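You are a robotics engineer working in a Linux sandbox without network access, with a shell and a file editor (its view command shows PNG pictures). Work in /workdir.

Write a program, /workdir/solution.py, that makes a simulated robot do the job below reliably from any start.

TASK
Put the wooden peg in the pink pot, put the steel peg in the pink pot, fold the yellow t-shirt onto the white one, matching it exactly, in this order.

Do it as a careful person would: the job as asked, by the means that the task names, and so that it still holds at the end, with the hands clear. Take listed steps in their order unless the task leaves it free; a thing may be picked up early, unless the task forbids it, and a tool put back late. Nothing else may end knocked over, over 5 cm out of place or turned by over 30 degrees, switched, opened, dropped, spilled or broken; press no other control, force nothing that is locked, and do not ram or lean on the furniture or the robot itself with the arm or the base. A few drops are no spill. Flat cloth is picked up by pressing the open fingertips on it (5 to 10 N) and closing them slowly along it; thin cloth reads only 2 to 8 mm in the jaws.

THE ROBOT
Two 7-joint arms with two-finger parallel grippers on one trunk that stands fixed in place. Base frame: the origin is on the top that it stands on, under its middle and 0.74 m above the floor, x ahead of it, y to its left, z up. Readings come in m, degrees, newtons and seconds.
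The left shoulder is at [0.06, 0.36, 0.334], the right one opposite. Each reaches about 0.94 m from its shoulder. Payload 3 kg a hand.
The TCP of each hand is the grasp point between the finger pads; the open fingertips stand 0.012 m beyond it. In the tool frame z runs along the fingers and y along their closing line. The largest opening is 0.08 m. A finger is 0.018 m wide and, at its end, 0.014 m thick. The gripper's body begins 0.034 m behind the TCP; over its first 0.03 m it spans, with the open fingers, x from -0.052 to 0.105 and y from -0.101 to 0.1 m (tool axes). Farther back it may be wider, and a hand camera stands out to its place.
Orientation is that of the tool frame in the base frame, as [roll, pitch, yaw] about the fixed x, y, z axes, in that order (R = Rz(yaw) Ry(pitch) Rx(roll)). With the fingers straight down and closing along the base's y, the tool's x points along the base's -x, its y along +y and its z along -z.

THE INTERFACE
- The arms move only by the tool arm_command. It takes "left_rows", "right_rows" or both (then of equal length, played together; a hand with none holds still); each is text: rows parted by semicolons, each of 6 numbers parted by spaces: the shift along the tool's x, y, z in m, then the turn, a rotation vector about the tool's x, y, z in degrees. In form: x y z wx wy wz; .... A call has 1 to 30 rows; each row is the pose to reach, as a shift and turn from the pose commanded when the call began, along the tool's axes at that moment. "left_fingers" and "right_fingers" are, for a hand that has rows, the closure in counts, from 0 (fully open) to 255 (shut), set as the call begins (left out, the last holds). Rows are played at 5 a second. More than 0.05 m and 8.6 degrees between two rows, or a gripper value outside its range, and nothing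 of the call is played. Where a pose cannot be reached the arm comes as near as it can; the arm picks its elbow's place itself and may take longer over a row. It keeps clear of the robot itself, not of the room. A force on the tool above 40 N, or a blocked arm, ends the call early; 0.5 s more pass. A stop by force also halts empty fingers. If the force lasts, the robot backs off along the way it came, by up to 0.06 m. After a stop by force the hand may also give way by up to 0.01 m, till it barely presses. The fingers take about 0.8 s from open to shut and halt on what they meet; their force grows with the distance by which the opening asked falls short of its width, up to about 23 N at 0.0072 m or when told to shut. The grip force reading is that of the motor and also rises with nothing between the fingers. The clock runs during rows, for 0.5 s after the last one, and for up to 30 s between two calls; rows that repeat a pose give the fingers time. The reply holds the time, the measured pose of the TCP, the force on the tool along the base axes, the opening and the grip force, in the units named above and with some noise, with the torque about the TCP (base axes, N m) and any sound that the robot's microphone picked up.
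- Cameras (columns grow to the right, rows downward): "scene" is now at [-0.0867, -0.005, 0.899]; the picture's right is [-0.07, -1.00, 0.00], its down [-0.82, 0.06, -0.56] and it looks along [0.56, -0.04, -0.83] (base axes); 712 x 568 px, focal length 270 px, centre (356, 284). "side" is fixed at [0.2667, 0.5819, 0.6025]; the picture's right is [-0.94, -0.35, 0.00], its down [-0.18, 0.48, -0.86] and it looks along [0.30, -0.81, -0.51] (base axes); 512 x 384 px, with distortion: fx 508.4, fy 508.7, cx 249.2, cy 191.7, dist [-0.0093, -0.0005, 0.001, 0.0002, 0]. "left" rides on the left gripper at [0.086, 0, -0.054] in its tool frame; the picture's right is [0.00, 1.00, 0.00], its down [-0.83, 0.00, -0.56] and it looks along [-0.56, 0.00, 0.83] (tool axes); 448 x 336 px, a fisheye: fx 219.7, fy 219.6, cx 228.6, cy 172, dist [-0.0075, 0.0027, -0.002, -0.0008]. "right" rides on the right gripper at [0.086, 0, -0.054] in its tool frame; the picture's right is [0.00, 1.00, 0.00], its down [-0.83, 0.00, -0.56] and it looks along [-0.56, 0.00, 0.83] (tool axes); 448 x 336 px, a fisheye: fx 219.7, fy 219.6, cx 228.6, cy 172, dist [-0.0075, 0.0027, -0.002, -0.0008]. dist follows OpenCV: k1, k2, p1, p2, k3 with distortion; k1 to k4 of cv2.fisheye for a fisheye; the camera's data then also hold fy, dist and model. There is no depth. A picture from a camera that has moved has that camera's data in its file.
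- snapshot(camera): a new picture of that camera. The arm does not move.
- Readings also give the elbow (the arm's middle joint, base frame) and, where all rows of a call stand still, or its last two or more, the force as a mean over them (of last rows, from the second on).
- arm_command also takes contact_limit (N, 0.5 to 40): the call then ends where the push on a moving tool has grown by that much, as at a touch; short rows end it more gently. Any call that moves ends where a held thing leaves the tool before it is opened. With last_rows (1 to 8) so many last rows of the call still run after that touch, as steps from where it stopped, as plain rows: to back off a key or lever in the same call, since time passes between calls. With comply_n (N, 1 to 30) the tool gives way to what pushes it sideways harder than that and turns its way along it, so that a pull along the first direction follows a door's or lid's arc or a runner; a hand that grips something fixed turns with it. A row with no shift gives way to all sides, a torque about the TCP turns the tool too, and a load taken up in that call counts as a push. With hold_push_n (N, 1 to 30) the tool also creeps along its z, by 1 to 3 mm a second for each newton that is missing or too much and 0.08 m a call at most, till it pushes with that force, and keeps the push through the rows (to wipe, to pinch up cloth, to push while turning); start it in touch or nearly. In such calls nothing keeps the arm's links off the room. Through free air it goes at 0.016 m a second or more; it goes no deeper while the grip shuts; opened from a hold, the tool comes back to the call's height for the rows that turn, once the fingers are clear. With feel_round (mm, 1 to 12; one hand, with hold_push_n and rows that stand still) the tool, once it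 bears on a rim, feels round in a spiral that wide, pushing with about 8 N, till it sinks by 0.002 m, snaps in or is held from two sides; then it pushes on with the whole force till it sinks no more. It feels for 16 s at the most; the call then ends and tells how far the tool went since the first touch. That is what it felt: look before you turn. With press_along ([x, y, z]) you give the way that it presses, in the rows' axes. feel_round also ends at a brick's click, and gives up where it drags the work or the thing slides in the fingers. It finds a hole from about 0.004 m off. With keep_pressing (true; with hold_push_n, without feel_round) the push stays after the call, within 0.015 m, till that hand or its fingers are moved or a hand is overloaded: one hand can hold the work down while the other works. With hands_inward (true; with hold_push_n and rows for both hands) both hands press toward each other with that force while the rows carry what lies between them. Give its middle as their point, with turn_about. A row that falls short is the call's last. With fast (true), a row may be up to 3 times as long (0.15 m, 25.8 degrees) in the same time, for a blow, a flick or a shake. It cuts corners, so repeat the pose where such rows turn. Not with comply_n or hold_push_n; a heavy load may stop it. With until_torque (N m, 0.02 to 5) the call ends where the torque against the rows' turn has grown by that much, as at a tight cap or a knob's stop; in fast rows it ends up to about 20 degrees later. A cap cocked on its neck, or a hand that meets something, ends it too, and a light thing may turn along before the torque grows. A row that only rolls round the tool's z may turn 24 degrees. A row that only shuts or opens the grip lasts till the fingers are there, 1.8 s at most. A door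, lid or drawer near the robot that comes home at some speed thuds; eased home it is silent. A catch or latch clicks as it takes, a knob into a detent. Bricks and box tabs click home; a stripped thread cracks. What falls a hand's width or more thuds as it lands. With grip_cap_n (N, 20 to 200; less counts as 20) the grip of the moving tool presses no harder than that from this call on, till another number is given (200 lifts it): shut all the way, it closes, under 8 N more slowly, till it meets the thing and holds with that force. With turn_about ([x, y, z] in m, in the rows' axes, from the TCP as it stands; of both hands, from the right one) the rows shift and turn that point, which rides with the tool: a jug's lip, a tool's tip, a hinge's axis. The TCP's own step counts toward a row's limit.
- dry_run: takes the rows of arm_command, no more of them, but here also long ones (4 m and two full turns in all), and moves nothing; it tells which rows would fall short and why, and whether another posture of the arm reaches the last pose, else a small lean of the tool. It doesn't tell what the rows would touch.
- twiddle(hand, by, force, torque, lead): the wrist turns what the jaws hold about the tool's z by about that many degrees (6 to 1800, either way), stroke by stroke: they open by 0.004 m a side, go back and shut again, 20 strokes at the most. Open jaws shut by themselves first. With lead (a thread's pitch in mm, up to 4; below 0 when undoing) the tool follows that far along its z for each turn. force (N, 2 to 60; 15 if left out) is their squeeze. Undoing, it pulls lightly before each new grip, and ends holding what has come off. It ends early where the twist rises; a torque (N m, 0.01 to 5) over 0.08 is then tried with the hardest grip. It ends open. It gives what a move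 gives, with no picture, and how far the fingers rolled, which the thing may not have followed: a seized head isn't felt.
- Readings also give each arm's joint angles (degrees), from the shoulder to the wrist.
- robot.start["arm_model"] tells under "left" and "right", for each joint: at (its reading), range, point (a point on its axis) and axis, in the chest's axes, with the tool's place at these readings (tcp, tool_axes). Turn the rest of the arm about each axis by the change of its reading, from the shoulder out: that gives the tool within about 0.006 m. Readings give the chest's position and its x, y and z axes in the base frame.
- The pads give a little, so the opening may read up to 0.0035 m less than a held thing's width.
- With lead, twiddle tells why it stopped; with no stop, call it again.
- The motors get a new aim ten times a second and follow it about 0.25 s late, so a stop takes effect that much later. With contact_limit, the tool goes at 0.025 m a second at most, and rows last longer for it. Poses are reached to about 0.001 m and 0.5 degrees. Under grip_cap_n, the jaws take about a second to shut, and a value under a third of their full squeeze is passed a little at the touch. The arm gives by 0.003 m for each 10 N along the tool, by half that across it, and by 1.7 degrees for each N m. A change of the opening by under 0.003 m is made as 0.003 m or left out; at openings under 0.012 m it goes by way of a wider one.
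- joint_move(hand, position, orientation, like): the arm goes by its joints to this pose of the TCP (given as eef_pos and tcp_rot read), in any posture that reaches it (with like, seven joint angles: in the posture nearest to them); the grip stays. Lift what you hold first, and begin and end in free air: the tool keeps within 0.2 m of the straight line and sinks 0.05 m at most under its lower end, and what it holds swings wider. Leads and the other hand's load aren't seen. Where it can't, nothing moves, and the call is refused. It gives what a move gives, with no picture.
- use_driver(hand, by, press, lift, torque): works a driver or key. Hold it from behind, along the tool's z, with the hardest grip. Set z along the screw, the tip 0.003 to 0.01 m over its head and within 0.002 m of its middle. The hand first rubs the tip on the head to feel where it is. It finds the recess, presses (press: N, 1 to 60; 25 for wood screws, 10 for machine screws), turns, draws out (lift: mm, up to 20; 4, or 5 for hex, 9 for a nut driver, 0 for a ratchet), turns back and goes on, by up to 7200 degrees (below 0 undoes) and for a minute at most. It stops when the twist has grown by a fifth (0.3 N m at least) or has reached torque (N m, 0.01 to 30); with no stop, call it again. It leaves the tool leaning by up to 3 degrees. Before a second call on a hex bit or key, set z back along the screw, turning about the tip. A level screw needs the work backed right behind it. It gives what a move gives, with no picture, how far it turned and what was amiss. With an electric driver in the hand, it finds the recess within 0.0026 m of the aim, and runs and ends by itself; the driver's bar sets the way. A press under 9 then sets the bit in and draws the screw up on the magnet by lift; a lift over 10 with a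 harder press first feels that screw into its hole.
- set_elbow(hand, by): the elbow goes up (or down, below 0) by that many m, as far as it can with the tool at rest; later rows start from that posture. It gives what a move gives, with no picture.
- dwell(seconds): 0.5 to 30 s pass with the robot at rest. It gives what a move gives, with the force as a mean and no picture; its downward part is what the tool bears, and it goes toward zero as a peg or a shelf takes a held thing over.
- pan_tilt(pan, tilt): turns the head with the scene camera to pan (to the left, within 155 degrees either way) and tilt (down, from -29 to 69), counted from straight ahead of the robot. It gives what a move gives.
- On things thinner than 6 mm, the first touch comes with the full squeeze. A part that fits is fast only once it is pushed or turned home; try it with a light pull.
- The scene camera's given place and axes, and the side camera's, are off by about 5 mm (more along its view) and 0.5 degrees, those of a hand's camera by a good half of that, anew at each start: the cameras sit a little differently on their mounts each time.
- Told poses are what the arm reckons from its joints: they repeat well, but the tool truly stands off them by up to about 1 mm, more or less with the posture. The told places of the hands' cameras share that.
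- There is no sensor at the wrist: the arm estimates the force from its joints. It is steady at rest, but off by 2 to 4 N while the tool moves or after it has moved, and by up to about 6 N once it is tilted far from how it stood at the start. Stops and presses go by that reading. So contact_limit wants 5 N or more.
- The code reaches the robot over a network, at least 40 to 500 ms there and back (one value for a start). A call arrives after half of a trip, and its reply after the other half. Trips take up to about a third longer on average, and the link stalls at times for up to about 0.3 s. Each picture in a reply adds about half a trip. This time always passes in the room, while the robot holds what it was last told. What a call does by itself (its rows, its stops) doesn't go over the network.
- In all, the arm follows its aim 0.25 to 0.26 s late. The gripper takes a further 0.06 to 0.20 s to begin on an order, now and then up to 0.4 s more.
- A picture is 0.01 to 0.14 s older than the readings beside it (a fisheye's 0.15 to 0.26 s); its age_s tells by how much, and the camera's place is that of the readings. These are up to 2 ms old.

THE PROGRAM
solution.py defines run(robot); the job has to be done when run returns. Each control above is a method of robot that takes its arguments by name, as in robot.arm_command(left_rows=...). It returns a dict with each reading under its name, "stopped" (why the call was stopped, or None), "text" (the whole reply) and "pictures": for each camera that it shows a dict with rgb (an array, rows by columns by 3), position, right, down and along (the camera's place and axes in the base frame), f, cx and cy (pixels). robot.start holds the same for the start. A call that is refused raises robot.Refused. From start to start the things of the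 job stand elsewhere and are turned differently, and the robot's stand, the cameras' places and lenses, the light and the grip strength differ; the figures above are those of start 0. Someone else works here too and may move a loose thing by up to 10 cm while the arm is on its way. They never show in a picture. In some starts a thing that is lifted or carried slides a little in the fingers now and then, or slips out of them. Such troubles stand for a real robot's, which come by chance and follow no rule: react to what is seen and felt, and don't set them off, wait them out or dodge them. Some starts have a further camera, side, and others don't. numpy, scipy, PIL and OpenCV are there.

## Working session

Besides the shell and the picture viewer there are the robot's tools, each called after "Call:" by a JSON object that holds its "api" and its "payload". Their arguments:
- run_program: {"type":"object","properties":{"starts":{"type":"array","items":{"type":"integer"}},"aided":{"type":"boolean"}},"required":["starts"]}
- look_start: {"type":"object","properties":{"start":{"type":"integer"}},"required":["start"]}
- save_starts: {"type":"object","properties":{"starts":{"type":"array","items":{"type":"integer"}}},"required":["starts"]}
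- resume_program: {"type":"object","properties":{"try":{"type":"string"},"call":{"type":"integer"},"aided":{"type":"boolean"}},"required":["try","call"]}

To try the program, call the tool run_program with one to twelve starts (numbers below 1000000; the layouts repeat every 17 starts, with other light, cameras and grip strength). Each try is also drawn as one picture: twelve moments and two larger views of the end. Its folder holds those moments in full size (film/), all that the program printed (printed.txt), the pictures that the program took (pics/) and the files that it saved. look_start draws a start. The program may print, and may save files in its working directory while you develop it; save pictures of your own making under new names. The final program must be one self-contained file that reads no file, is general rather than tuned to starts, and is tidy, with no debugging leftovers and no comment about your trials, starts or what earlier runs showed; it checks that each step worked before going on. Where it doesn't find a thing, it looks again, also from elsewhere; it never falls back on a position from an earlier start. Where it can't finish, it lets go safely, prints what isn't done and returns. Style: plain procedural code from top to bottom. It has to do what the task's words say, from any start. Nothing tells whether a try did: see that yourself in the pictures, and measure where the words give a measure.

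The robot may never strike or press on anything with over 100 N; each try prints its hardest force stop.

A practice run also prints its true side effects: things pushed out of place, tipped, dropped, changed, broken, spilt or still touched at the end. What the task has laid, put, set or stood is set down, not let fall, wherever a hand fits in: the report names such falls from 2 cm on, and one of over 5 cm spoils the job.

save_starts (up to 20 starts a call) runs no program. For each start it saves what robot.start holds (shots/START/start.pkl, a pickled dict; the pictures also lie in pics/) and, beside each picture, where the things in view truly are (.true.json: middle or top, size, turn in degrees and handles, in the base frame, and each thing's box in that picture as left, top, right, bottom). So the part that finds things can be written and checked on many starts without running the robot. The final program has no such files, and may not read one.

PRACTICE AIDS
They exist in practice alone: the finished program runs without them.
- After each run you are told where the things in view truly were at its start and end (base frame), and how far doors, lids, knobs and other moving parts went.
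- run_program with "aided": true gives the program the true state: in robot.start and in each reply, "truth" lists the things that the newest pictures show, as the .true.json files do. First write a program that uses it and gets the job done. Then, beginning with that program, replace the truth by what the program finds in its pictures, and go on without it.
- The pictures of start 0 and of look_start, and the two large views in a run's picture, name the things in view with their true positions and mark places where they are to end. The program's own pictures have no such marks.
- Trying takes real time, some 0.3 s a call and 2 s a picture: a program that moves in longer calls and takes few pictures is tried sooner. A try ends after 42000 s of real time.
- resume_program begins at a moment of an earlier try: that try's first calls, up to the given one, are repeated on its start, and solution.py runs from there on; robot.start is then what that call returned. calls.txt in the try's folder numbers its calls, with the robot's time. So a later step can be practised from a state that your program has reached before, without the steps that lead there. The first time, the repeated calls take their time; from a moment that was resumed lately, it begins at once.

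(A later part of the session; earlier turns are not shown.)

```bash
cd /workdir; cat dev/e_shirt.py
```

```text
# ---------------------------------------------------------------- handling cloth

def see_shirt(place, height=0.57, z=0.005):
    shirt = S["shirt"] = need(search(lambda cam: find_shirt(cam, z), "left", place, height), "the yellow shirt was not found")
    say("see: area %.4f print %.4f" % (shirt["area"], shirt["print"]), truth("yellow"))
    tell("see")
    return shirt


def pinch(edges, into, yaws, opening=0.038, bite=0.022, floor=0.0, least=0.001, scoop=True):
    """Presses the open fingertips on the cloth's edge and closes them along it. True if every hand has cloth."""
    hands = list(edges)
    at = lambda z: {h: [*(edges[h] + unit(into) * (bite - opening / 2)), floor + TIP + z, yaws[h], 0, 0] for h in hands}
    apart = edges[hands[0]] - edges[hands[-1]]
    wider = unit(heading(apart)) * max(0, 0.14 - np.linalg.norm(apart) / 2) * (len(hands) - 1)
    if not travel(eased({h: pose + np.array([*wider * (1 if h == hands[0] else -1), 0, 0, 0, 0]) for h, pose in at(0.17).items()}), opening):
        return False
    for attempt in range(3):
        play(rows_to([at(0)], 0.025, rows_to([at(0.016)], 0.03) if attempt else rows_to([at(0.085), at(0.016)])), opening)
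        tell("pressed")
        push = {h: S["reply"][h + "_wrist_force"][2] for h in hands}
        shift = {h: np.array([*unit(into) * (opening / 2 - 0.004) * scoop, np.clip((push[h] - 9) * 0.0003, -0.002, 0.004)]) for h in hands}
        if not play(rows_in_place(hands, 4, shift), 0):
            play(rows_in_place(hands, 4), 0)
        tell("shut")
        hands = [h for h in hands if jaws(h) < least]
        if not hands or attempt == 2:
            break
        bite, opening = bite + 0.01, opening + 0.006
        play(rows_to([shifted(hands, (0, 0), 0.016)], 0.08, rows_in_place(hands, 3)), opening)
    return holding(edges)


def holding(hands):
    return all(0.001 <= jaws(h) < 0.025 for h in hands)


def let_go(hands, wipe=(0, 0), opening=0.04):
    """Opens the jaws, strokes the pinched edge flat and rises."""
    rows = rows_to([shifted(hands, wipe, 0.01)], 0.08, rows_in_place(hands, 4))
    rows = rows_to([eased({h: [*pose[:2], pose[2] + 0.1, pose[3], 0, 0] for h, pose in rows[-1].items()})], after=rows)
    if not play(rows, opening):
        move([shifted(hands, (0, 0), 0.1)], opening)


def carry(legs, speed=0.22):
    """Carries cloth along. True if every hand got to the end with it."""
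    move(legs, speed=speed)
    tell("carried")
    return holding(legs[-1]) and all(np.linalg.norm(measured(h)[:3] - pose[:3]) < 0.03 for h, pose in legs[-1].items())


def put_down():
    """Lowers whatever the hands still hold to the table before they open."""
    hands = [h for h in HANDS if holding([h])]
    if hands:
        low = eased({h: [*S["aim"][h][:2], 0.07, S["aim"][h][3], 0, 0] for h in hands if S["aim"][h][2] > 0.07})
        if low and all(S["table"][cells(pose[:2])] for pose in low.values()):
            move([low], speed=0.12)
    for hand in HANDS:
        if jaws(hand) < 0.03 or S["aim"][hand][2] < 0.1:
            let_go([hand], opening=0.05)


# ---------------------------------------------------------------- laying the shirt flat

def spread(points):
    """Takes the two points of the shirt that are farthest apart, draws them apart in the air and lays it down."""
    hull = cv2.convexHull(points.astype(np.float32))[:, 0].astype(float)
    gaps = distance(hull[:, None], hull[None])
    a, b = hull[list(np.unravel_index(gaps.argmax(), gaps.shape))]
    ends = assign(a, b, heading(a - b) + 90)
    across = wrap(heading(ends["left"] - ends["right"]) - 90) + 90
    end, angle = spreading_place(points.mean(0))
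    at = lambda s, z: pair(end + unit(angle) * s, angle + 90, SLEEVE_SPAN / 2 - 0.022, z)
    if not pinch({h: ends[h] - SIDE[h] * 0.022 * unit(across) for h in HANDS}, across - 90, outward_yaws(across), 0.05, 0.025, scoop=False):
        return None
    lift = {h: S["aim"][h] + [*(SIDE[h] * 0.02 * unit(across)), 0.08, 0, 0, 0] for h in HANDS}
    if not carry([lift, at(-0.28, 0.41), at(-0.34, 0.38), at(0, 0.035)]):
        return None
    let_go(HANDS, unit(angle) * 0.02, 0.05)
    S["shirt"]["middle"] = end - unit(angle) * 0.12
    return "spread"


def print_in_sight():
    """Whether the head's camera sees the print on the shirt that hangs by its hem."""
    cam = snap("scene")
    middle = (S["aim"]["left"] + S["aim"]["right"])[:3] / 2 - [0, 0, 0.3]
    column, row = project(cam, middle).astype(int)
    count = coloured(cam["rgb"], "teal")[max(row - 14, 0):row + 14, max(column - 18, 0):column + 18].sum()
    say("   print pixels", count)
    return count > 12


def shake(toward):
    """Shakes the hanging shirt out and lets it come to rest."""
    play([shifted(HANDS, unit(toward) * 0.045 * (-1) ** k, 0) for k in range(6)] + [shifted(HANDS, (0, 0), 0)] * 4, fast=True)
    tell("shaken")
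    return holding(HANDS)


def hang_out(hem, faces_right):
    """Hangs the shirt by its hem. Lays it back up for folding or, if it faces the wrong way, aside for the hands to change corners."""
    corners = dict(zip(HANDS, hem["corners"]))
    across = wrap(heading(corners["left"] - corners["right"]) - 90) + 90
    if not -25 < across < 205:
        corners, across = dict(zip(HANDS, hem["corners"][::-1])), wrap(across + 90) + 90
    half = min(HEM_GRIP, distance(*hem["corners"]) / 2)
    origin, angle = folding_place()
    at = lambda s, z, tilt=0: pair(origin + unit(angle) * s, angle + 90, half, z, tilt)
    if not pinch({h: corners[h] - SIDE[h] * 0.014 * unit(across) for h in HANDS}, hem["angle"], outward_yaws(across), 0.035, 0.02):
        return None
    if not (carry([shifted(HANDS, unit(hem["angle"]) * 0.08, 0.2), at(0.27, 0.5)]) and shake(angle) and carry([at(0.42, 0.48, 10)], 0.15)):
        return None
    if faces_right or faces_right is None and print_in_sight():
        outcome, legs = "flat", [at(0.42, 0.44, 10), at(0.24, 0.25), at(0.07, 0.07), at(0, 0.025)]
    else:
        start, across = origin + unit(angle) * 0.3, angle + 90
        origin, angle = turning_place()
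        at = lambda s, z: pair(origin + unit(angle) * s, angle - 90 + 70 * (z - 0.024), half, z)
        halfway = pair((start + origin + unit(angle) * 0.2) / 2, (across + angle - 60) / 2, half, 0.48)
        outcome, legs = "aside", [halfway, at(0.3, 0.47), at(0.3, 0.43), at(0.11, 0.24), at(0.165, 0.185), at(0.05, 0.06), at(0, 0.024)]
    if not carry(legs):
        return None
    let_go(HANDS, unit(angle) * -0.02)
    S["shirt"]["middle"] = origin + unit(angle) * 0.2
    return outcome


def lay_flat():
    """Works the shirt until it lies open and back up. Gives it with its frame."""
    outcome, lays = None, 0
    for _ in range(10):
        shirt = see_shirt(S["shirt"]["middle"])
        hem = find_hem(shirt)
        origin, angle, length = body_frame(shirt, hem)
        wrong = flaws(shirt, origin, angle, length)
        say("   hem score %.3f length %.3f" % (hem["score"], length), origin.round(3), angle, wrong * 1e4, outcome)
        is_open = outcome == "flat" and hem["score"] > 0.9 and shirt["area"] > 0.12 and length > SHIRT_LENGTH - 0.035
        back_up = shirt["print"] < 0.0005
        lays += outcome == "flat"
        if is_open and back_up and np.all(wrong < FLAW_LIMITS * (1 + lays) / 2):
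            return shirt, origin, angle, length
        if hem["score"] < 0.85 or shirt["area"] < 0.06:
            outcome = spread(shirt["points"])
        elif outcome == "flat" and lays % 3 == 0:
            outcome = spread(shirt["points"][local(shirt["points"], origin, angle)[:, 0] > 0.6 * length])
        else:
            outcome = hang_out(hem, True if outcome == "aside" else back_up if is_open else None)
        if not outcome:
            put_down()
    raise RuntimeError("the shirt could not be laid flat")


# ---------------------------------------------------------------- folding

def fold_over(edges, goals, toward, end_z, **grip):
    """Pinches the edge points and turns them over onto the goal points."""
    away = {h: edges[h] - edges.get(other(h), SHOULDER[other(h)]) for h in edges}
    cost = lambda h, yaw: 0.1 * (twist_cost(h, yaw, edges[h]) + twist_cost(h, yaw, goals[h])) + unit(yaw) @ unit(heading(away[h]))
    yaws = {h: min((wound(h, toward + turn, edges[h]) for turn in (90, -90)), key=lambda yaw: cost(h, yaw)) for h in edges}
    if not pinch(edges, toward, yaws, **grip):
        return False
    starts = {h: S["aim"][h] for h in edges}
    ends = {h: goals[h] - unit(toward) * (unit(toward) @ (starts[h][:2] - edges[h]) + 0.004) for h in edges}

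    def arc(h, part):
        z = starts[h][2] + (end_z - starts[h][2]) * part + 0.375 * distance(ends[h], starts[h]) * np.sin(np.pi * part)
        return [*(starts[h][:2] + (ends[h] - starts[h][:2]) * (1 - np.cos(np.pi * part)) / 2), z, yaws[h], 0, 0]

    steps = max(8, int(max(distance(goals[h], edges[h]) for h in edges) / 0.028))
    parts = np.insert(np.linspace(0, 1, steps + 1)[1:], -1, 1 - 0.33 / steps)
    ways = [[eased({h: arc(h, part) for h in edges}, nearest) for part in parts] for nearest in (0.345, 0.3, 0.26)]
    done = carry(next(filter(in_reach, ways), ways[0]), 0.245)
    let_go(edges, unit(toward) * 0.02) if done else put_down()
    return done


def fold_sides(shirt, origin, angle, length):
    """Turns each side with its sleeve onto the back, the hem's end a little narrower. Gives the strip, or None."""
    for side in (1, -1):
        for attempt in range(3):
            points = local(shirt["points"], origin, angle) * [1, side]
            hem = np.array([span(points, 0, min(0.13, span(points, 1, 0.025)[1] - 0.02))[0] + 0.016, span(points, 1, 0.025)[1]])
            sleeve = np.array([length - 0.065, span(points, 1, length - 0.065, 0.004)[1]])
            if attempt and points[:, 1].max() > sleeve[1] + 0.02:
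                sleeve = points[np.argmax(points[:, 1] - (points[:, 0] < 0.2))]
            creases = (PILE_SIZE[1] / 2 - 0.008, PILE_SIZE[1] / 2)
            moves = [(placed(point * [1, side], origin, angle), placed([point[0], side * (2 * crease - point[1])], origin, angle), point[1] - crease)
                     for point, crease in zip((hem, sleeve), creases)]
            say("   side", side, hem, sleeve)
            hands = {h: moves[place is not moves[0][0]] for h, place in assign(moves[0][0], moves[1][0], angle + 90).items()}
            hands = {h: job for h, job in hands.items() if job[2] > 0.03}
            if not hands:
                break
            if attempt == 2:
                return None
            if not fold_over({h: job[0] for h, job in hands.items()}, {h: job[1] for h, job in hands.items()}, angle - 90 * side, 0.024):
                put_down()
            shirt = see_shirt(origin + unit(angle) * 0.21, 0.5)
    return shirt


def fold_half(strip, origin, angle):
    """Turns the hem onto the shoulders, a little short of them. Gives the packet, or None."""
    points = local(strip["points"], origin, angle)
    low, high = (np.mean([span(points, 1, s).mean() for s in stretch]) for stretch in ((0.02, 0.04, 0.06), (0.3, 0.33, 0.36)))
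    neck = span(points, 0, high, 0.07)[1]
    edges = {h: placed([span(points, 0, low + SIDE[h] * PACKET_GRIP)[0], low + SIDE[h] * PACKET_GRIP], origin, angle) for h in HANDS}
    goals = {h: placed([neck - P("short", 0.023), high + SIDE[h] * PACKET_GRIP], origin, angle) for h in HANDS}
    if not fold_over(edges, goals, angle, 0.032, opening=0.04, bite=0.024, floor=0.002):
        put_down()
    return see_packet(origin + unit(angle) * 0.32, angle)


def see_packet(place, angle, floor=0.0):
    """The folded shirt's outline and rectangle; the heading runs from its fold into it."""
    packet = see_shirt(place, 0.42, floor + 0.015)
    packet["middle"], packet["angle"], packet["size"] = box_of(packet["points"], angle, 15)
    packet["neat"] = np.abs(packet["size"] - PILE_SIZE).max() < 0.03 and packet["area"] > 0.88 * np.prod(packet["size"])
    say("   packet", packet["middle"].round(3), packet["angle"], packet["size"].round(3), "fill %.3f" % (packet["area"] / np.prod(packet["size"])), packet["neat"])
    return packet


def fold_shirt():
    """Gives the shirt folded to the pile's size, back up."""
    for _ in range(2):
        shirt, origin, angle, length = lay_flat()
        strip = fold_sides(shirt, origin, angle, length)
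        if strip:
            packet = fold_half(strip, origin, angle)
            if packet["size"][0] > 0.38 and packet["size"][1] < 0.22:
                packet = fold_half(packet, origin, angle)
            if packet["neat"]:
                return packet
    raise RuntimeError("the shirt did not fold neatly")


# ---------------------------------------------------------------- stacking

def take_fold(packet, floor=0.0):
    """Pinches all layers of the folded shirt near both ends of its fold."""
    middle, angle = packet["middle"], packet["angle"]
    points = local(packet["points"], middle, angle)
    across = wrap(angle, 180) + 90
    edges = [placed([span(points, 0, t)[0], t], middle, angle) for t in (PACKET_GRIP, -PACKET_GRIP)]
    edges = dict(zip(HANDS, sorted(edges, key=lambda edge: -edge @ unit(across))))
    return pinch(edges, angle, outward_yaws(across), P("fw", 0.052), P("fbite", 0.03), floor + 0.004, least=0.0032)


def draw_back(packet):
    """Draws the folded shirt along the table to where it is out of the pile's way. Gives its middle and heading there."""
    fold = packet["middle"] - unit(packet["angle"]) * packet["size"][0] / 2
    place, angle = resting_place(fold, packet["angle"])
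    if distance(place, fold) < 0.02:
        return packet["middle"], packet["angle"]
    if take_fold(packet):
        carry([shifted(HANDS, unit(packet["angle"]) * -0.02, 0.014), *(pair(place + unit(angle) * 0.012, angle + 90, PACKET_GRIP, z) for z in (0.03, 0.024))], 0.15)
    let_go(HANDS, unit(angle) * -0.02, 0.045)
    return place + unit(angle) * 0.11, angle


def push_pile(pile, goal, tilt):
    """Slides the pile with the open fingertips against the long side of its lowest shirt."""
    way = heading(goal["middle"] - pile["middle"])
    side = np.sign(np.sin(np.radians(pile["angle"] - way)))
    hand = best_hand(S["home"]["middle"])
    travel({other(hand): parked(other(hand))})

    def at(part, angle, gap, z):
        place = placed([0, side * (PILE_SIZE[1] / 2 + gap)], pile["middle"] + (goal["middle"] - pile["middle"]) * part, angle)
        return {hand: [*place, z, wound(hand, angle + 90 * side, S["home"]["middle"]), -tilt, 0]}

    along = pile["angle"] + np.clip(wrap(way + 90 * side - pile["angle"]), -20, 20)
    z = P("push_z", 0.0165)
    travel(at(0, pile["angle"], 0.05, 0.16), 0.08)
    if move([at(0, pile["angle"], 0.042, 0.04)]) and move([at(0, pile["angle"], 0.04, z)], speed=0.06):
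        move([at(0, pile["angle"], 0.013, z), at(0.2, along, 0.013, z), at(0.8, along, 0.013, z), at(1, goal["angle"], 0.013, z + 0.001)], speed=0.08)
    tell("pushed")
    back = unit(goal["angle"] + 90 * side) * 0.025
    move([shifted([hand], back, 0.006), shifted([hand], 2 * back, 0.15)])


def see_pile(place):
    pile = need(search(find_pile, "left", place, 0.42), "the pile was not found")
    say("   pile", pile, truth("folded white"), truth("folded blue"))
    return pile


def lay_on(pile, packet):
    """Hangs the pinched shirt by its fold and lays it on the pile, collar first, which turns it front up."""
    length = packet["size"][0]
    hang, touch, end = length - 0.015, P("touch", -0.132), length / 2 - 0.022
    at = lambda s, z: pair(pile["middle"] + unit(pile["angle"]) * s, pile["angle"] + 90, PACKET_GRIP, PILE_TOP + TIP + z)
    lift = [eased(shifted(HANDS, unit(packet["angle"]) * s, z)) for s, z in ((0.03, 0.1), (0.11, 0.21), (0.13, 0.27))]
    bulge = P("bulge", 0.014)
    down = [at(touch, hang), at((touch + end) / 2 + bulge, hang / 2 + bulge), at(end - 0.015, 0.035), at(end, 0.016)]
    if carry(lift + [at(touch - 0.02, hang + 0.04)], 0.15) and carry(down, 0.12):
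        let_go(HANDS, unit(pile["angle"]) * 0.02, 0.05)


def matches(packet, pile):
    """Whether the shirt lies front up and square on the pile, neither over its edges nor short of them."""
    low, high = np.percentile(local(packet["points"], pile["middle"], pile["angle"]), [0.2, 99.8], axis=0)
    over = np.concatenate([high, -low]) - np.tile(PILE_SIZE / 2, 2)
    say("   misfit", over.round(3))
    return packet["neat"] and packet["print"] > 0.0005 and over.max() < 0.015 and over.min() > -0.025


def stack(packet):
    """Brings the pile within reach of both hands, lays the shirt on it and pushes it back. True if the shirt matches it."""
    home = pile = S["home"] = see_pile(S["pile"]["middle"])
    map_room()
    goal = stacking_place(home, SIDE[best_hand(home["middle"])])
    lane = pile_mask(home["middle"], home["angle"]) | pile_mask(goal["middle"], goal["angle"])
    map_room(morph(hull_mask(GRID[lane]), cv2.MORPH_DILATE, 0.015))
    place, angle, floor = *draw_back(packet), 0.0
    for _ in range(3):
        if distance(pile["middle"], goal["middle"]) > 0.04:
            push_pile(pile, goal, 15)
            pile = S["away"] = see_pile(goal["middle"])
    for tries_left in (3, 2, 1, 0):
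        packet = see_packet(place, angle, floor)
        done = floor > 0 and matches(packet, pile)
        if done or not packet["neat"] or not tries_left:
            break
        if take_fold(packet, floor):
            lay_on(pile, packet)
            place, angle, floor = pile["middle"], pile["angle"] + 180, PILE_TOP
        put_down()
    snap("side") if "side" in S["robot"].start["pictures"] else None  # DEBUG
    return_pile(pile, packet)
    return done


def return_pile(pile, packet):
    """Pushes the pile back to where it stood. If the shirt covers it, that shows how far it went."""
    home, covered = S["home"], distance(packet["middle"], pile["middle"]) < 0.15
    for _ in range(3):
        if distance(pile["middle"], home["middle"]) < 0.025:
            break
        push_pile(pile, home, 32)
        if covered:
            before, packet = packet, see_packet(home["middle"], home["angle"] + 180, PILE_TOP)
            pile = {"middle": pile["middle"] + packet["middle"] - before["middle"], "angle": pile["angle"] + wrap(packet["angle"] - before["angle"])}
        else:
            pile = see_pile(home["middle"])
        say("   back", pile, home, truth("folded white"), truth("folded blue"))
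    S["away"] = distance(pile["middle"], home["middle"]) > 0.045


# ---------------------------------------------------------------- the job

def run(robot):
    S.update(robot=robot, reply=robot.start, moving=[], away=None, table=np.ones(GRID.shape[:2], bool))
    S["aim"] = {hand: measured(hand) for hand in HANDS}
    todo = ["put the wooden peg in the pot", "put the steel peg in the pot", "fold the yellow shirt", "match it to the white one"]
    try:
        cams = survey()
        hand, below = choose_peg_hand(cams), None
        say("survey", hand, S["pile"], S["pot"], len(S["tubs"]), truth("pink"))
        for kind in ("wooden", "steel"):
            below = put_peg(hand, kind, cams, below)
            todo.pop(0)
        if P("pegs_only", False): return  # DEBUG
        map_room(pile_mask(S["pile"]["middle"], S["pile"]["angle"]))
        packet = fold_shirt()
        todo.pop(0)
        need(stack(packet), "the shirt does not lie squarely on the pile")
        todo.pop(0)
    except (RuntimeError, robot.Refused) as trouble:
        say("TROUBLE", trouble, __import__("traceback").format_exc())
        print("Stopped:", trouble)
        put_down()
    travel({hand: parked(hand) for hand in HANDS}, 0.08)
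    if S["away"]:
        todo.append("push the pile back to its place")
    print("Not done: " + "; ".join(todo) if todo else "Done.")
    tell("end")
```

```bash
cd /workdir; cat dev/b_see.py dev/c_plan.py
```

```text
# ---------------------------------------------------------------- seeing

def project(cam, points):
    """Pixels of points in the base frame."""
    x, y, z = ((np.asarray(points, float) - cam["position"]) @ np.asarray(cam[axis]) for axis in ("right", "down", "along"))
    if cam.get("model") == "fisheye":
        radius = np.hypot(x, y) + 1e-12
        angle = np.arctan2(radius, z)
        scale = np.where(angle < 1.3, angle * np.polyval([*cam["dist"][::-1], 1], angle ** 2) / radius, 1e3)
    else:
        scale = 1 / np.maximum(z, 1e-6)
    return np.stack([cam["cx"] + cam["f"] * x * scale, cam["cy"] + cam.get("fy", cam["f"]) * y * scale], -1)


def top_view(cam, z):
    """A hand's picture laid on the grid at height z, and where it shows that plane past the hand's own fingers."""
    u, v = cv2.split(project(cam, np.dstack([GRID, np.full(GRID.shape[:2], z)])).astype(np.float32))
    right, down = np.abs(u - cam["cx"]) / cam["f"], (v - cam["cy"]) / cam["f"]
    clear = (v > 1) & (np.hypot(right, down) < 0.98) & (down < np.where(right < 0.26, 0.5, 0.24))
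    return cv2.remap(cam["rgb"].astype(np.float32), u, v, cv2.INTER_LINEAR), clear


def cells(points):
    """Grid indices of points."""
    index = np.clip(np.round((points - GRID[0, 0]) / CELL).astype(int), 0, np.array(GRID.shape[:2]) - 1)
    return index[..., 0], index[..., 1]


def within(middle, radius):
    return distance(GRID, middle) < radius


def hull_mask(points):
    mask = np.zeros(GRID.shape[:2], np.uint8)
    cv2.fillConvexPoly(mask, cv2.convexHull(np.stack(cells(points)[::-1], -1).astype(np.int32)), 1)
    return mask > 0


def morph(image, operation, radius):
    size = 2 * int(round(radius / CELL)) + 1
    kernel = cv2.getStructuringElement(cv2.MORPH_ELLIPSE, (size, size))
    return cv2.morphologyEx(image.astype(np.float32), operation, kernel).astype(image.dtype)


def blobs(mask, least):
    """The connected parts of a mask that have at least that area, largest first."""
    _, labels, stats, _ = cv2.connectedComponentsWithStats(mask.astype(np.uint8))
    return [labels == i for i in 1 + np.argsort(-stats[1:, 4]) if stats[i, 4] * CELL ** 2 >= least]


def coloured(image, *names):
    """Where an image has one of the named colours."""
    ranges = {"yellow": (28, 68, 0.46), "teal": (150, 215, 0.2), "blue": (180, 240, 0.16), "pink": (305, 355, 0.22)}
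    hue, saturation, value = cv2.split(cv2.cvtColor(image.astype(np.float32) / 255, cv2.COLOR_RGB2HSV))
    return np.any([(hue > low) & (hue < high) & (saturation > least) & (value > 0.11) for low, high, least in map(ranges.get, names)], axis=0)


def tints(view, blur):
    """Lightness, greenness and blueness as logarithms, so that the light and the colour cast only add a constant."""
    red, green, blue = cv2.split(np.log(cv2.GaussianBlur(view, (0, 0), blur) + 4))
    return (red + green + blue) / 3, green - 0.75 * red - 0.25 * blue, blue - red


def feet_mask():
    return within(SHOULDER["left"], 0.1) | within(SHOULDER["right"], 0.1) | within(MAST, 0.06)


def pile_mask(middle, angle):
    return hull_mask(placed(mirrored([PILE_SIZE / 2, -PILE_SIZE / 2]), middle, angle))


def find_shirt(cam, z=0.005):
    view, clear = top_view(cam, z)
    yellow = morph(coloured(view, "yellow") & S["near"], cv2.MORPH_OPEN, 0.002)
    for cloth in blobs(yellow, 0.008)[:1]:
        whole = ndimage.binary_fill_holes(morph(cloth, cv2.MORPH_CLOSE, 0.004))
        if (whole & clear).sum() > 0.9 * whole.sum():
            return {"mask": whole, "points": GRID[whole], "middle": GRID[whole].mean(0), "area": whole.sum() * CELL ** 2,
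                    "print": morph(whole & coloured(view, "teal"), cv2.MORPH_OPEN, 0.002).sum() * CELL ** 2}


def find_table(cams, shirt):
    """The surface that the robot stands on and that has the colour found around the shirt."""
    ring = morph(shirt["mask"], cv2.MORPH_DILATE, 0.07) & ~morph(shirt["mask"], cv2.MORPH_DILATE, 0.03)
    top = shirt["mask"].copy()
    for cam in cams:
        view, clear = top_view(cam, 0.0)
        if (ring & clear).sum() > 500:
            light, green, blue = (tint - np.median(tint[ring & clear]) for tint in tints(view, 2.5))
            top |= clear & (np.abs(green) < 0.028) & (np.abs(blue) < 0.16) & (light > -0.7)
    return hull_mask(np.vstack([GRID[blobs(morph(top, cv2.MORPH_OPEN, 0.024), 0)[0]], MAST, *SHOULDER.values()]))


def find_tubs(cam):
    """Large blue things that stand on the table."""
    view, clear = top_view(cam, 0.07)
    parts = blobs(morph(coloured(view, "blue") & clear, cv2.MORPH_OPEN, 0.02), 0.01)
    return [part for part in parts if S["table"][part].mean() > 0.2]


def find_pot(cam):
    """The middle of the pot's rim, and how much of its bottom is covered."""
    view, clear = top_view(cam, POT_TOP)
    pink = morph(coloured(view, "pink") & S["near"], cv2.MORPH_OPEN, 0.004)
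    for part in blobs(morph(pink, cv2.MORPH_CLOSE, 0.016), 0.003):
        middle, radius = cv2.minEnclosingCircle(GRID[part].astype(np.float32))
        if 0.9 < radius / POT_RADIUS < 1.4 and hull_mask(GRID[part]).sum() * CELL ** 2 > 0.75 * np.pi * POT_RADIUS ** 2:
            middle = middle + unit(heading(np.subtract(middle, cam["position"][:2]))) * max(0, radius - POT_RADIUS)
            return {"middle": middle, "covered": (within(middle, 0.04) & ~coloured(view, "pink")).sum() * CELL ** 2}


def detail(tint):
    """A tint less its background, which takes shadows away but not slim things."""
    coarse = np.clip((tint - np.median(tint)) * 70 + 128, 0, 255).astype(np.uint8)
    return (coarse - cv2.medianBlur(coarse, 25).astype(np.float32)) / 70


def find_peg(cam, kind):
    """A slim patch of sharp edges on the bare table: wooden if it is browner than the table, else steel."""
    view, clear = top_view(cam, PEG_SIZE[2] * 0.75)
    light, _, blue = tints(view, 0.8)
    if not (S["table"] & clear).any():
        return None
    dark = morph(light < np.percentile(light[S["table"] & clear], 70) - 1.15, cv2.MORPH_OPEN, 0.01)
    large = blobs(morph(coloured(view, "pink", "blue", "yellow"), cv2.MORPH_CLOSE, 0.004), 0.0025)
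    pile = morph(pile_mask(S["pile"]["middle"], S["pile"]["angle"]), cv2.MORPH_DILATE, 0.04)
    bare = morph(S["table"] & clear & ~np.any([feet_mask(), pile, dark, *large], axis=0), cv2.MORPH_ERODE, 0.008)
    window = ndimage.find_objects((S["table"] & clear).astype(int))[0]
    light, blue, bare = detail(light[window]), detail(blue[window]), bare[window]
    edges = np.minimum(np.hypot(*np.gradient(light)) + np.hypot(*np.gradient(blue)), 0.1)
    mean = lambda image, shape: cv2.filter2D(image, -1, (shape / shape.sum()).astype(np.float32))
    best = {"score": 0.018}
    for angle in np.arange(0, 180, 6.0):
        along, across = cv2.split(local(CELL * (np.moveaxis(np.indices((65, 65)), 0, -1) - 32), 0, angle))
        outside = np.maximum(np.abs(along) - PEG_SIZE[0] / 2, np.abs(across) - PEG_SIZE[1] / 2) - 0.002
        body, ring = np.clip(0.5 - outside / CELL, 0, 1), (outside > 0.002) * (outside < 0.016) * (1 + 3 * (np.abs(across) < 0.01))
        halves = [mean(edges * bare, body * (along * end > 0)) for end in (1, -1)]
        scores = 0.3 * np.maximum(*halves) + 0.7 * np.minimum(*halves) - 1.5 * mean(edges, ring)
        scores *= (mean(blue, body) < -0.06) == (kind == "wooden")
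        if scores.max() > best["score"]:
            best = {"middle": GRID[window][np.unravel_index(scores.argmax(), scores.shape)], "angle": angle, "score": scores.max()}
    return best if "middle" in best else None


def fit_pile(light, middle, angles):
    """Shifts and turns the outline of a folded shirt to where it is clearly lighter inside than outside."""
    edge = np.array(mirrored(np.linspace(PILE_OUTLINE[:-1], PILE_OUTLINE[1:], 6, endpoint=False).reshape(-1, 2)))
    middles, fits = GRID[within(middle, 0.05)], []
    for angle in angles:
        inner, outer = (light[cells(middles[:, None] + placed(edge * scale, 0, angle))] for scale in (0.96, 1.04))
        scores = np.clip(inner - outer, -0.15, 0.15).mean(1)
        fits.append({"middle": middles[scores.argmax()], "angle": wrap(angle), "score": scores.max()})
    return max(fits, key=lambda fit: fit["score"])


def find_pile(cam):
    """The white shirt, a little bluer than the table: its middle and the heading away from its collar, the rougher end."""
    view, clear = top_view(cam, PILE_TOP - 0.008)
    light, _, blue = tints(view, 1.5)
    plain = S["table"] & clear & ~feet_mask() & ~morph(coloured(view, "pink", "blue", "yellow"), cv2.MORPH_DILATE, 0.002)
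    if plain.sum() < 10000:
        return None
    blue = np.clip(blue - np.percentile(blue[plain], 35), -0.03, 0.12) * plain
    contrast = 1.5 * cv2.blur(blue, (80, 80)) - cv2.blur(blue, (170, 170)) / (cv2.blur(plain.astype(np.float32), (170, 170)) + 0.05)
    pile = fit_pile(light, GRID[np.unravel_index(np.argmax(np.where(plain, contrast, -1)), plain.shape)], np.arange(0, 180, 3.0))
    along, across = cv2.split(local(GRID, pile["middle"], pile["angle"]))
    rough = np.hypot(*np.gradient(light))
    back, front = (rough[(np.abs(along - s) < 0.03) & (np.abs(across) < 0.05)].mean() for s in (-0.065, 0.065))
    pile = fit_pile(light, pile["middle"], pile["angle"] + 180 * (front > back) + np.arange(-6, 6.1, 0.5))
    inside = pile_mask(pile["middle"], pile["angle"])
    bluer = blue[inside].mean() - np.median(blue[within(pile["middle"], 0.22) & ~inside & plain])
    say("   fit", pile, back / front, plain[inside].mean(), bluer)
    return pile if pile["score"] > 0.07 and plain[inside].mean() > 0.8 and bluer > 0.025 else None


def find_hem(shirt):
    """The end of the outline that is square and as wide as the body: its corners and the heading into the shirt."""
    ends = []
    for angle in np.arange(0, 360, 2.0):
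        points = local(shirt["points"][::3], 0, angle)
        start = np.percentile(points[:, 0], 0.5)
        end = points[points[:, 0] < start + 0.14]
        low, high = np.percentile(end[:, 1], [0.5, 99.5])
        fill = 3 * len(end) * CELL ** 2 / (0.142 * (high - low + 0.004))
        ends.append((fill - 2 * max(0, abs(high - low - SHIRT_WIDTH) - 0.015), angle, start))
    score, angle, _ = max(ends)
    for _ in range(2):
        points = local(shirt["points"], 0, angle)
        corners = placed([points[np.argsort(points[:, 0] - 0.8 * side * points[:, 1])[:6]].mean(0) + [-0.003, side * 0.003] for side in (1, -1)], 0, angle)
        angle += np.clip(wrap(heading(corners[0] - corners[1]) - 90 - angle), -12, 12)
    return {"score": score, "angle": wrap(angle), "corners": corners}


def body_frame(shirt, hem):
    """The middle of the hem, the heading from there to the collar, and the shirt's length."""
    origin, angle = hem["corners"].mean(0), hem["angle"]
    for weight in (0, 4):
        points = local(shirt["points"], origin, angle)
        centre = points[np.abs(points[:, 1]) < max(0.085, np.abs(points[:, 1]).min() + 0.01)]
        length = np.percentile(centre[:, 0], 99.9)
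        neck = (length, np.percentile(centre[centre[:, 0] > length - 0.022, 1], [2, 98]).mean())
        slope, offset = np.polyfit(*np.transpose([(s, span(points, 1, s).mean()) for s in np.arange(0.04, 0.23, 0.02)] + [neck] * weight), 1)
        origin, angle = placed([0, offset], origin, angle), angle + np.degrees(np.arctan(slope))
    return origin, angle, length


def flaws(shirt, origin, angle, length):
    """The areas by which the shirt's body, shoulders and sleeves differ clearly from those of one lying flat."""
    half = np.array(SHIRT_OUTLINE) * [np.clip(length / SHIRT_LENGTH, 0.95, 1.03), 1]
    flat = np.zeros(GRID.shape[:2], np.uint8)
    cv2.fillPoly(flat, [np.stack(cells(placed(np.vstack([half, half[::-1] * [1, -1]]), origin, angle))[::-1], -1).astype(np.int32)], 1)
    wrong = morph(flat > 0, cv2.MORPH_ERODE, 0.008) & ~shirt["mask"] | shirt["mask"] & ~morph(flat > 0, cv2.MORPH_DILATE, 0.008)
    along, across = np.abs(local(GRID[wrong], origin, angle)).T
    return np.sum([along < 0.22, (along > 0.3) & (across < 0.15), (along > 0.22) & (across > 0.15)], axis=1) * CELL ** 2


def search(find, hand, place, height, yaw=-90):
    """Looks for a thing from over a place and, failing that, from higher up and from around it."""
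    for shift, up, turn in (((0, 0), 0, 0), ((0, 0), 0.2, 90), ((-0.05, 0.15), 0.25, 90), ((-0.05, -0.15), 0.25, 90), ((-0.15, 0), 0.3, 0)):
        thing = find(look(hand, np.add(place, shift), min(height + up, 0.6), wrap(yaw + turn, 181)))
        if thing is not None:
            return thing
        say("   not found from", shift, up, turn)


def from_above(find, hand, place):
    """A small thing as seen from straight over it, wherever it is now."""
    for _ in range(4):
        thing = search(find, hand, place, 0.26, wrap(S["aim"][hand][3], 180))
        if thing is None or distance(thing["middle"], S["last look"]["position"]) < 0.035:
            break
        place = thing["middle"]
    return thing


def need(thing, trouble):
    """Passes a thing or a success on, or else ends the job with that trouble."""
    if not thing:
        raise RuntimeError(trouble)
    return thing


def survey():
    """Finds the shirt, the table, what stands on it and the pile."""
    S["near"] = within(np.array([0.3, 0]), 0.65)
    for x, y in ((0.43, 0.26), (0.33, 0.2), (0.5, 0.33)):
        travel({h: camera_pose(h, np.array([x, SIDE[h] * y]), 0.55, 0) for h in HANDS}, 0.08)
        cams = [snap(h) for h in HANDS]
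        seen = lambda find: next((thing for thing in map(find, cams) if thing), None)
        S["shirt"] = seen(find_shirt)
        if S["shirt"]:
            S["table"] = find_table(cams, S["shirt"])
            S["pile"] = seen(find_pile)
            if S["pile"]:
                S["near"] = morph(S["table"], cv2.MORPH_DILATE, 0.03)
                S["tubs"] = seen(find_tubs) or []
                return sorted(cams, key=lambda cam: -distance(cam["position"], S["pile"]["middle"]))
    raise RuntimeError("the yellow shirt or the pile was not found")


# ---------------------------------------------------------------- choosing places

def room_around(masks):
    """For each cell, the distance to the nearest of the masks; below zero inside them."""
    taken = np.any(masks, axis=0)
    return (ndimage.distance_transform_edt(~taken) - ndimage.distance_transform_edt(taken)) * CELL


def map_room(*more):
    """Where hands can go low, and where cloth can lie."""
    tall = [feet_mask(), within(S["pot"]["middle"], POT_RADIUS), *S["tubs"]]
    S["hand room"] = room_around(tall)
    S["cloth room"] = room_around([~S["table"], *tall, *more])


def reach_cost(hand, places, z=0.0):
    radius = distance(places, SHOULDER[hand])
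    nearest, farthest = (0.345, 0.76) if z < 0.1 else (0.27, 0.785 - 0.25 * (z - 0.15) ** 2)
    return 0.02 * (radius - 0.55) ** 2 + 2 * np.maximum(0, nearest - radius) ** 2 + 6 * np.maximum(0, radius - farthest) ** 2


def bump_cost(places, closing, camera):
    """How far a low hand's body and camera would come too near to standing things."""
    parts = [unit(closing) * k for k in (-0.075, -0.035, 0.035, 0.075)] + [camera * 0.08]
    return sum(4 * np.maximum(0, 0.05 - S["hand room"][cells(places + part)]) ** 2 for part in parts)


def grip_cost(places, closing, z):
    """Of two hands at their places: reach, standing things, and the arms' crossing."""
    apart = np.reshape(places["left"] - places["right"], (-1, 2))[0]
    outward = unit(closing + 90) * np.sign(unit(closing + 90) @ apart)
    cost = 0.3 * max(0, 0.3 * np.linalg.norm(apart) - apart[1]) ** 2
    for hand in HANDS:
        cost = cost + reach_cost(hand, places[hand], z) + (z < 0.1) * bump_cost(places[hand], closing, SIDE[hand] * outward)
    return cost


def place_cost(origins, angle, outline, grips):
    """Of cloth and of the grips on it. Its outline is a list of (place along it, half width there);
    a grip is (left hand's point, right hand's, closing heading, height, whether the hands may swap)."""
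    at = lambda point: origins + placed(point, 0, angle)
    cost = sum(10 * np.maximum(0, 0.015 - S["cloth room"][cells(at((s, t)))]) ** 2 for s, half in outline for t in np.linspace(-half, half, 6))
    for a, b, closing, z, either in grips:
        ways = [(a, b), (b, a)] if either else [(a, b)]
        cost = cost + np.min([grip_cost({"left": at(left), "right": at(right)}, angle + closing, z) for left, right in ways], axis=0)
    return cost


def best_place(angles, outline, grips, extra=lambda origins, angle: 0):
    """The origin and heading on the table that cost least."""
    origins = GRID[::5, ::5][S["table"][::5, ::5]]
    costs = np.array([place_cost(origins, angle, outline, grips) + extra(origins, angle) for angle in angles])
    i, j = np.unravel_index(costs.argmin(), costs.shape)
    say("   place", origins[j].round(3), angles[i], "cost %.4f" % costs.min())
    return origins[j], float(angles[i])


def side_by_side(s, half, z):
    return (s, half), (s, -half), 0, z, False


def spreading_place(heap):
    """Where the hands end when they lay the shirt down by its sleeves, and the way they go."""
    outline = [(0.05, 0.21), (0.02, 0.23), (-0.08, 0.17), (-0.17, 0.16), (-0.26, 0.16), (-0.34, 0.14)]
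    half = SLEEVE_SPAN / 2 - 0.022
    grips = [side_by_side(0, half, 0), side_by_side(-0.34, half, 0.4), side_by_side(-0.26, HEM_GRIP, 0)]
    extra = lambda origins, angle: 0.1 * distance(origins - unit(angle) * 0.12, heap) ** 2 + 6e-6 * angle ** 2
    return best_place(np.arange(-60, 61, 5), outline, grips, extra)


def turning_place():
    """Where the hem can be laid so that each hand reaches both of its corners."""
    outline = [(0, 0.16), (0.1, 0.16), (0.2, 0.16), (0.28, 0.2), (0.34, 0.18)]
    grips = [side_by_side(0, HEM_GRIP, 0), side_by_side(0, -HEM_GRIP, 0)]
    return best_place(np.arange(70, 111, 5), outline, grips)


def folding_place():
    """Where the flat shirt can lie with all grips of its folds in reach."""
    outline = [(0, 0.156), (0.08, 0.156), (0.16, 0.156), (0.26, 0.21), (0.35, 0.225), (0.39, 0.14), (SHIRT_LENGTH, 0.05)]
    grips = [side_by_side(0, HEM_GRIP, 0), side_by_side(0.42, HEM_GRIP, 0.48), side_by_side(0, PACKET_GRIP, 0), side_by_side(0.39, PACKET_GRIP, 0)]
    grips += [((0.016, side * 0.156), (0.36, side * 0.21), 90, 0, True) for side in (1, -1)]
    return best_place(np.arange(-60, 71, 3), outline, grips)


def stacking_place(pile, side):
    """Where the pile, pushed from one side, is in the reach of both hands."""
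    outline = [(s, 0.08) for s in (-0.11, 0, 0.125)]
    grips = [side_by_side(0.1, PACKET_GRIP, 0.12), side_by_side(-0.13, PACKET_GRIP, 0.3)]
    lengths = np.arange(0.05, 0.42, 0.01)
    options = []
    for turn in np.arange(-18, 19, 2):
        angle = pile["angle"] + turn
        lane = pile["middle"] + unit(angle - 90 * side) * lengths[:, None]
        cost = place_cost(lane, angle, outline, grips) + 0.1 * np.cumsum(place_cost(lane, angle, outline, [])) + 0.02 * lengths + 2e-5 * turn ** 2
        options.append((cost.min(), tuple(lane[cost.argmin()]), angle))
    say("   stack", min(options))
    return {"middle": np.array(min(options)[1]), "angle": min(options)[2]}


def resting_place(fold, angle):
    """Where the folded shirt can wait, as straight behind its fold as may be."""
    outline = [(s, 0.105) for s in (0, 0.08, 0.16, 0.23)]
    extra = lambda origins, a: local(origins, fold, angle) ** 2 @ [0.02, 0.2] + 3e-6 * (a - angle) ** 2
    return best_place(angle + np.arange(-30, 31, 5), outline, [side_by_side(0, PACKET_GRIP, 0)], extra)


def assign(a, b, closing):
    """Which hand takes which of two points."""
    return min({"left": a, "right": b}, {"left": b, "right": a}, key=lambda places: grip_cost(places, closing, 0))


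def best_hand(*places):
    return min(HANDS, key=lambda hand: sum(reach_cost(hand, place) for place in places))
```

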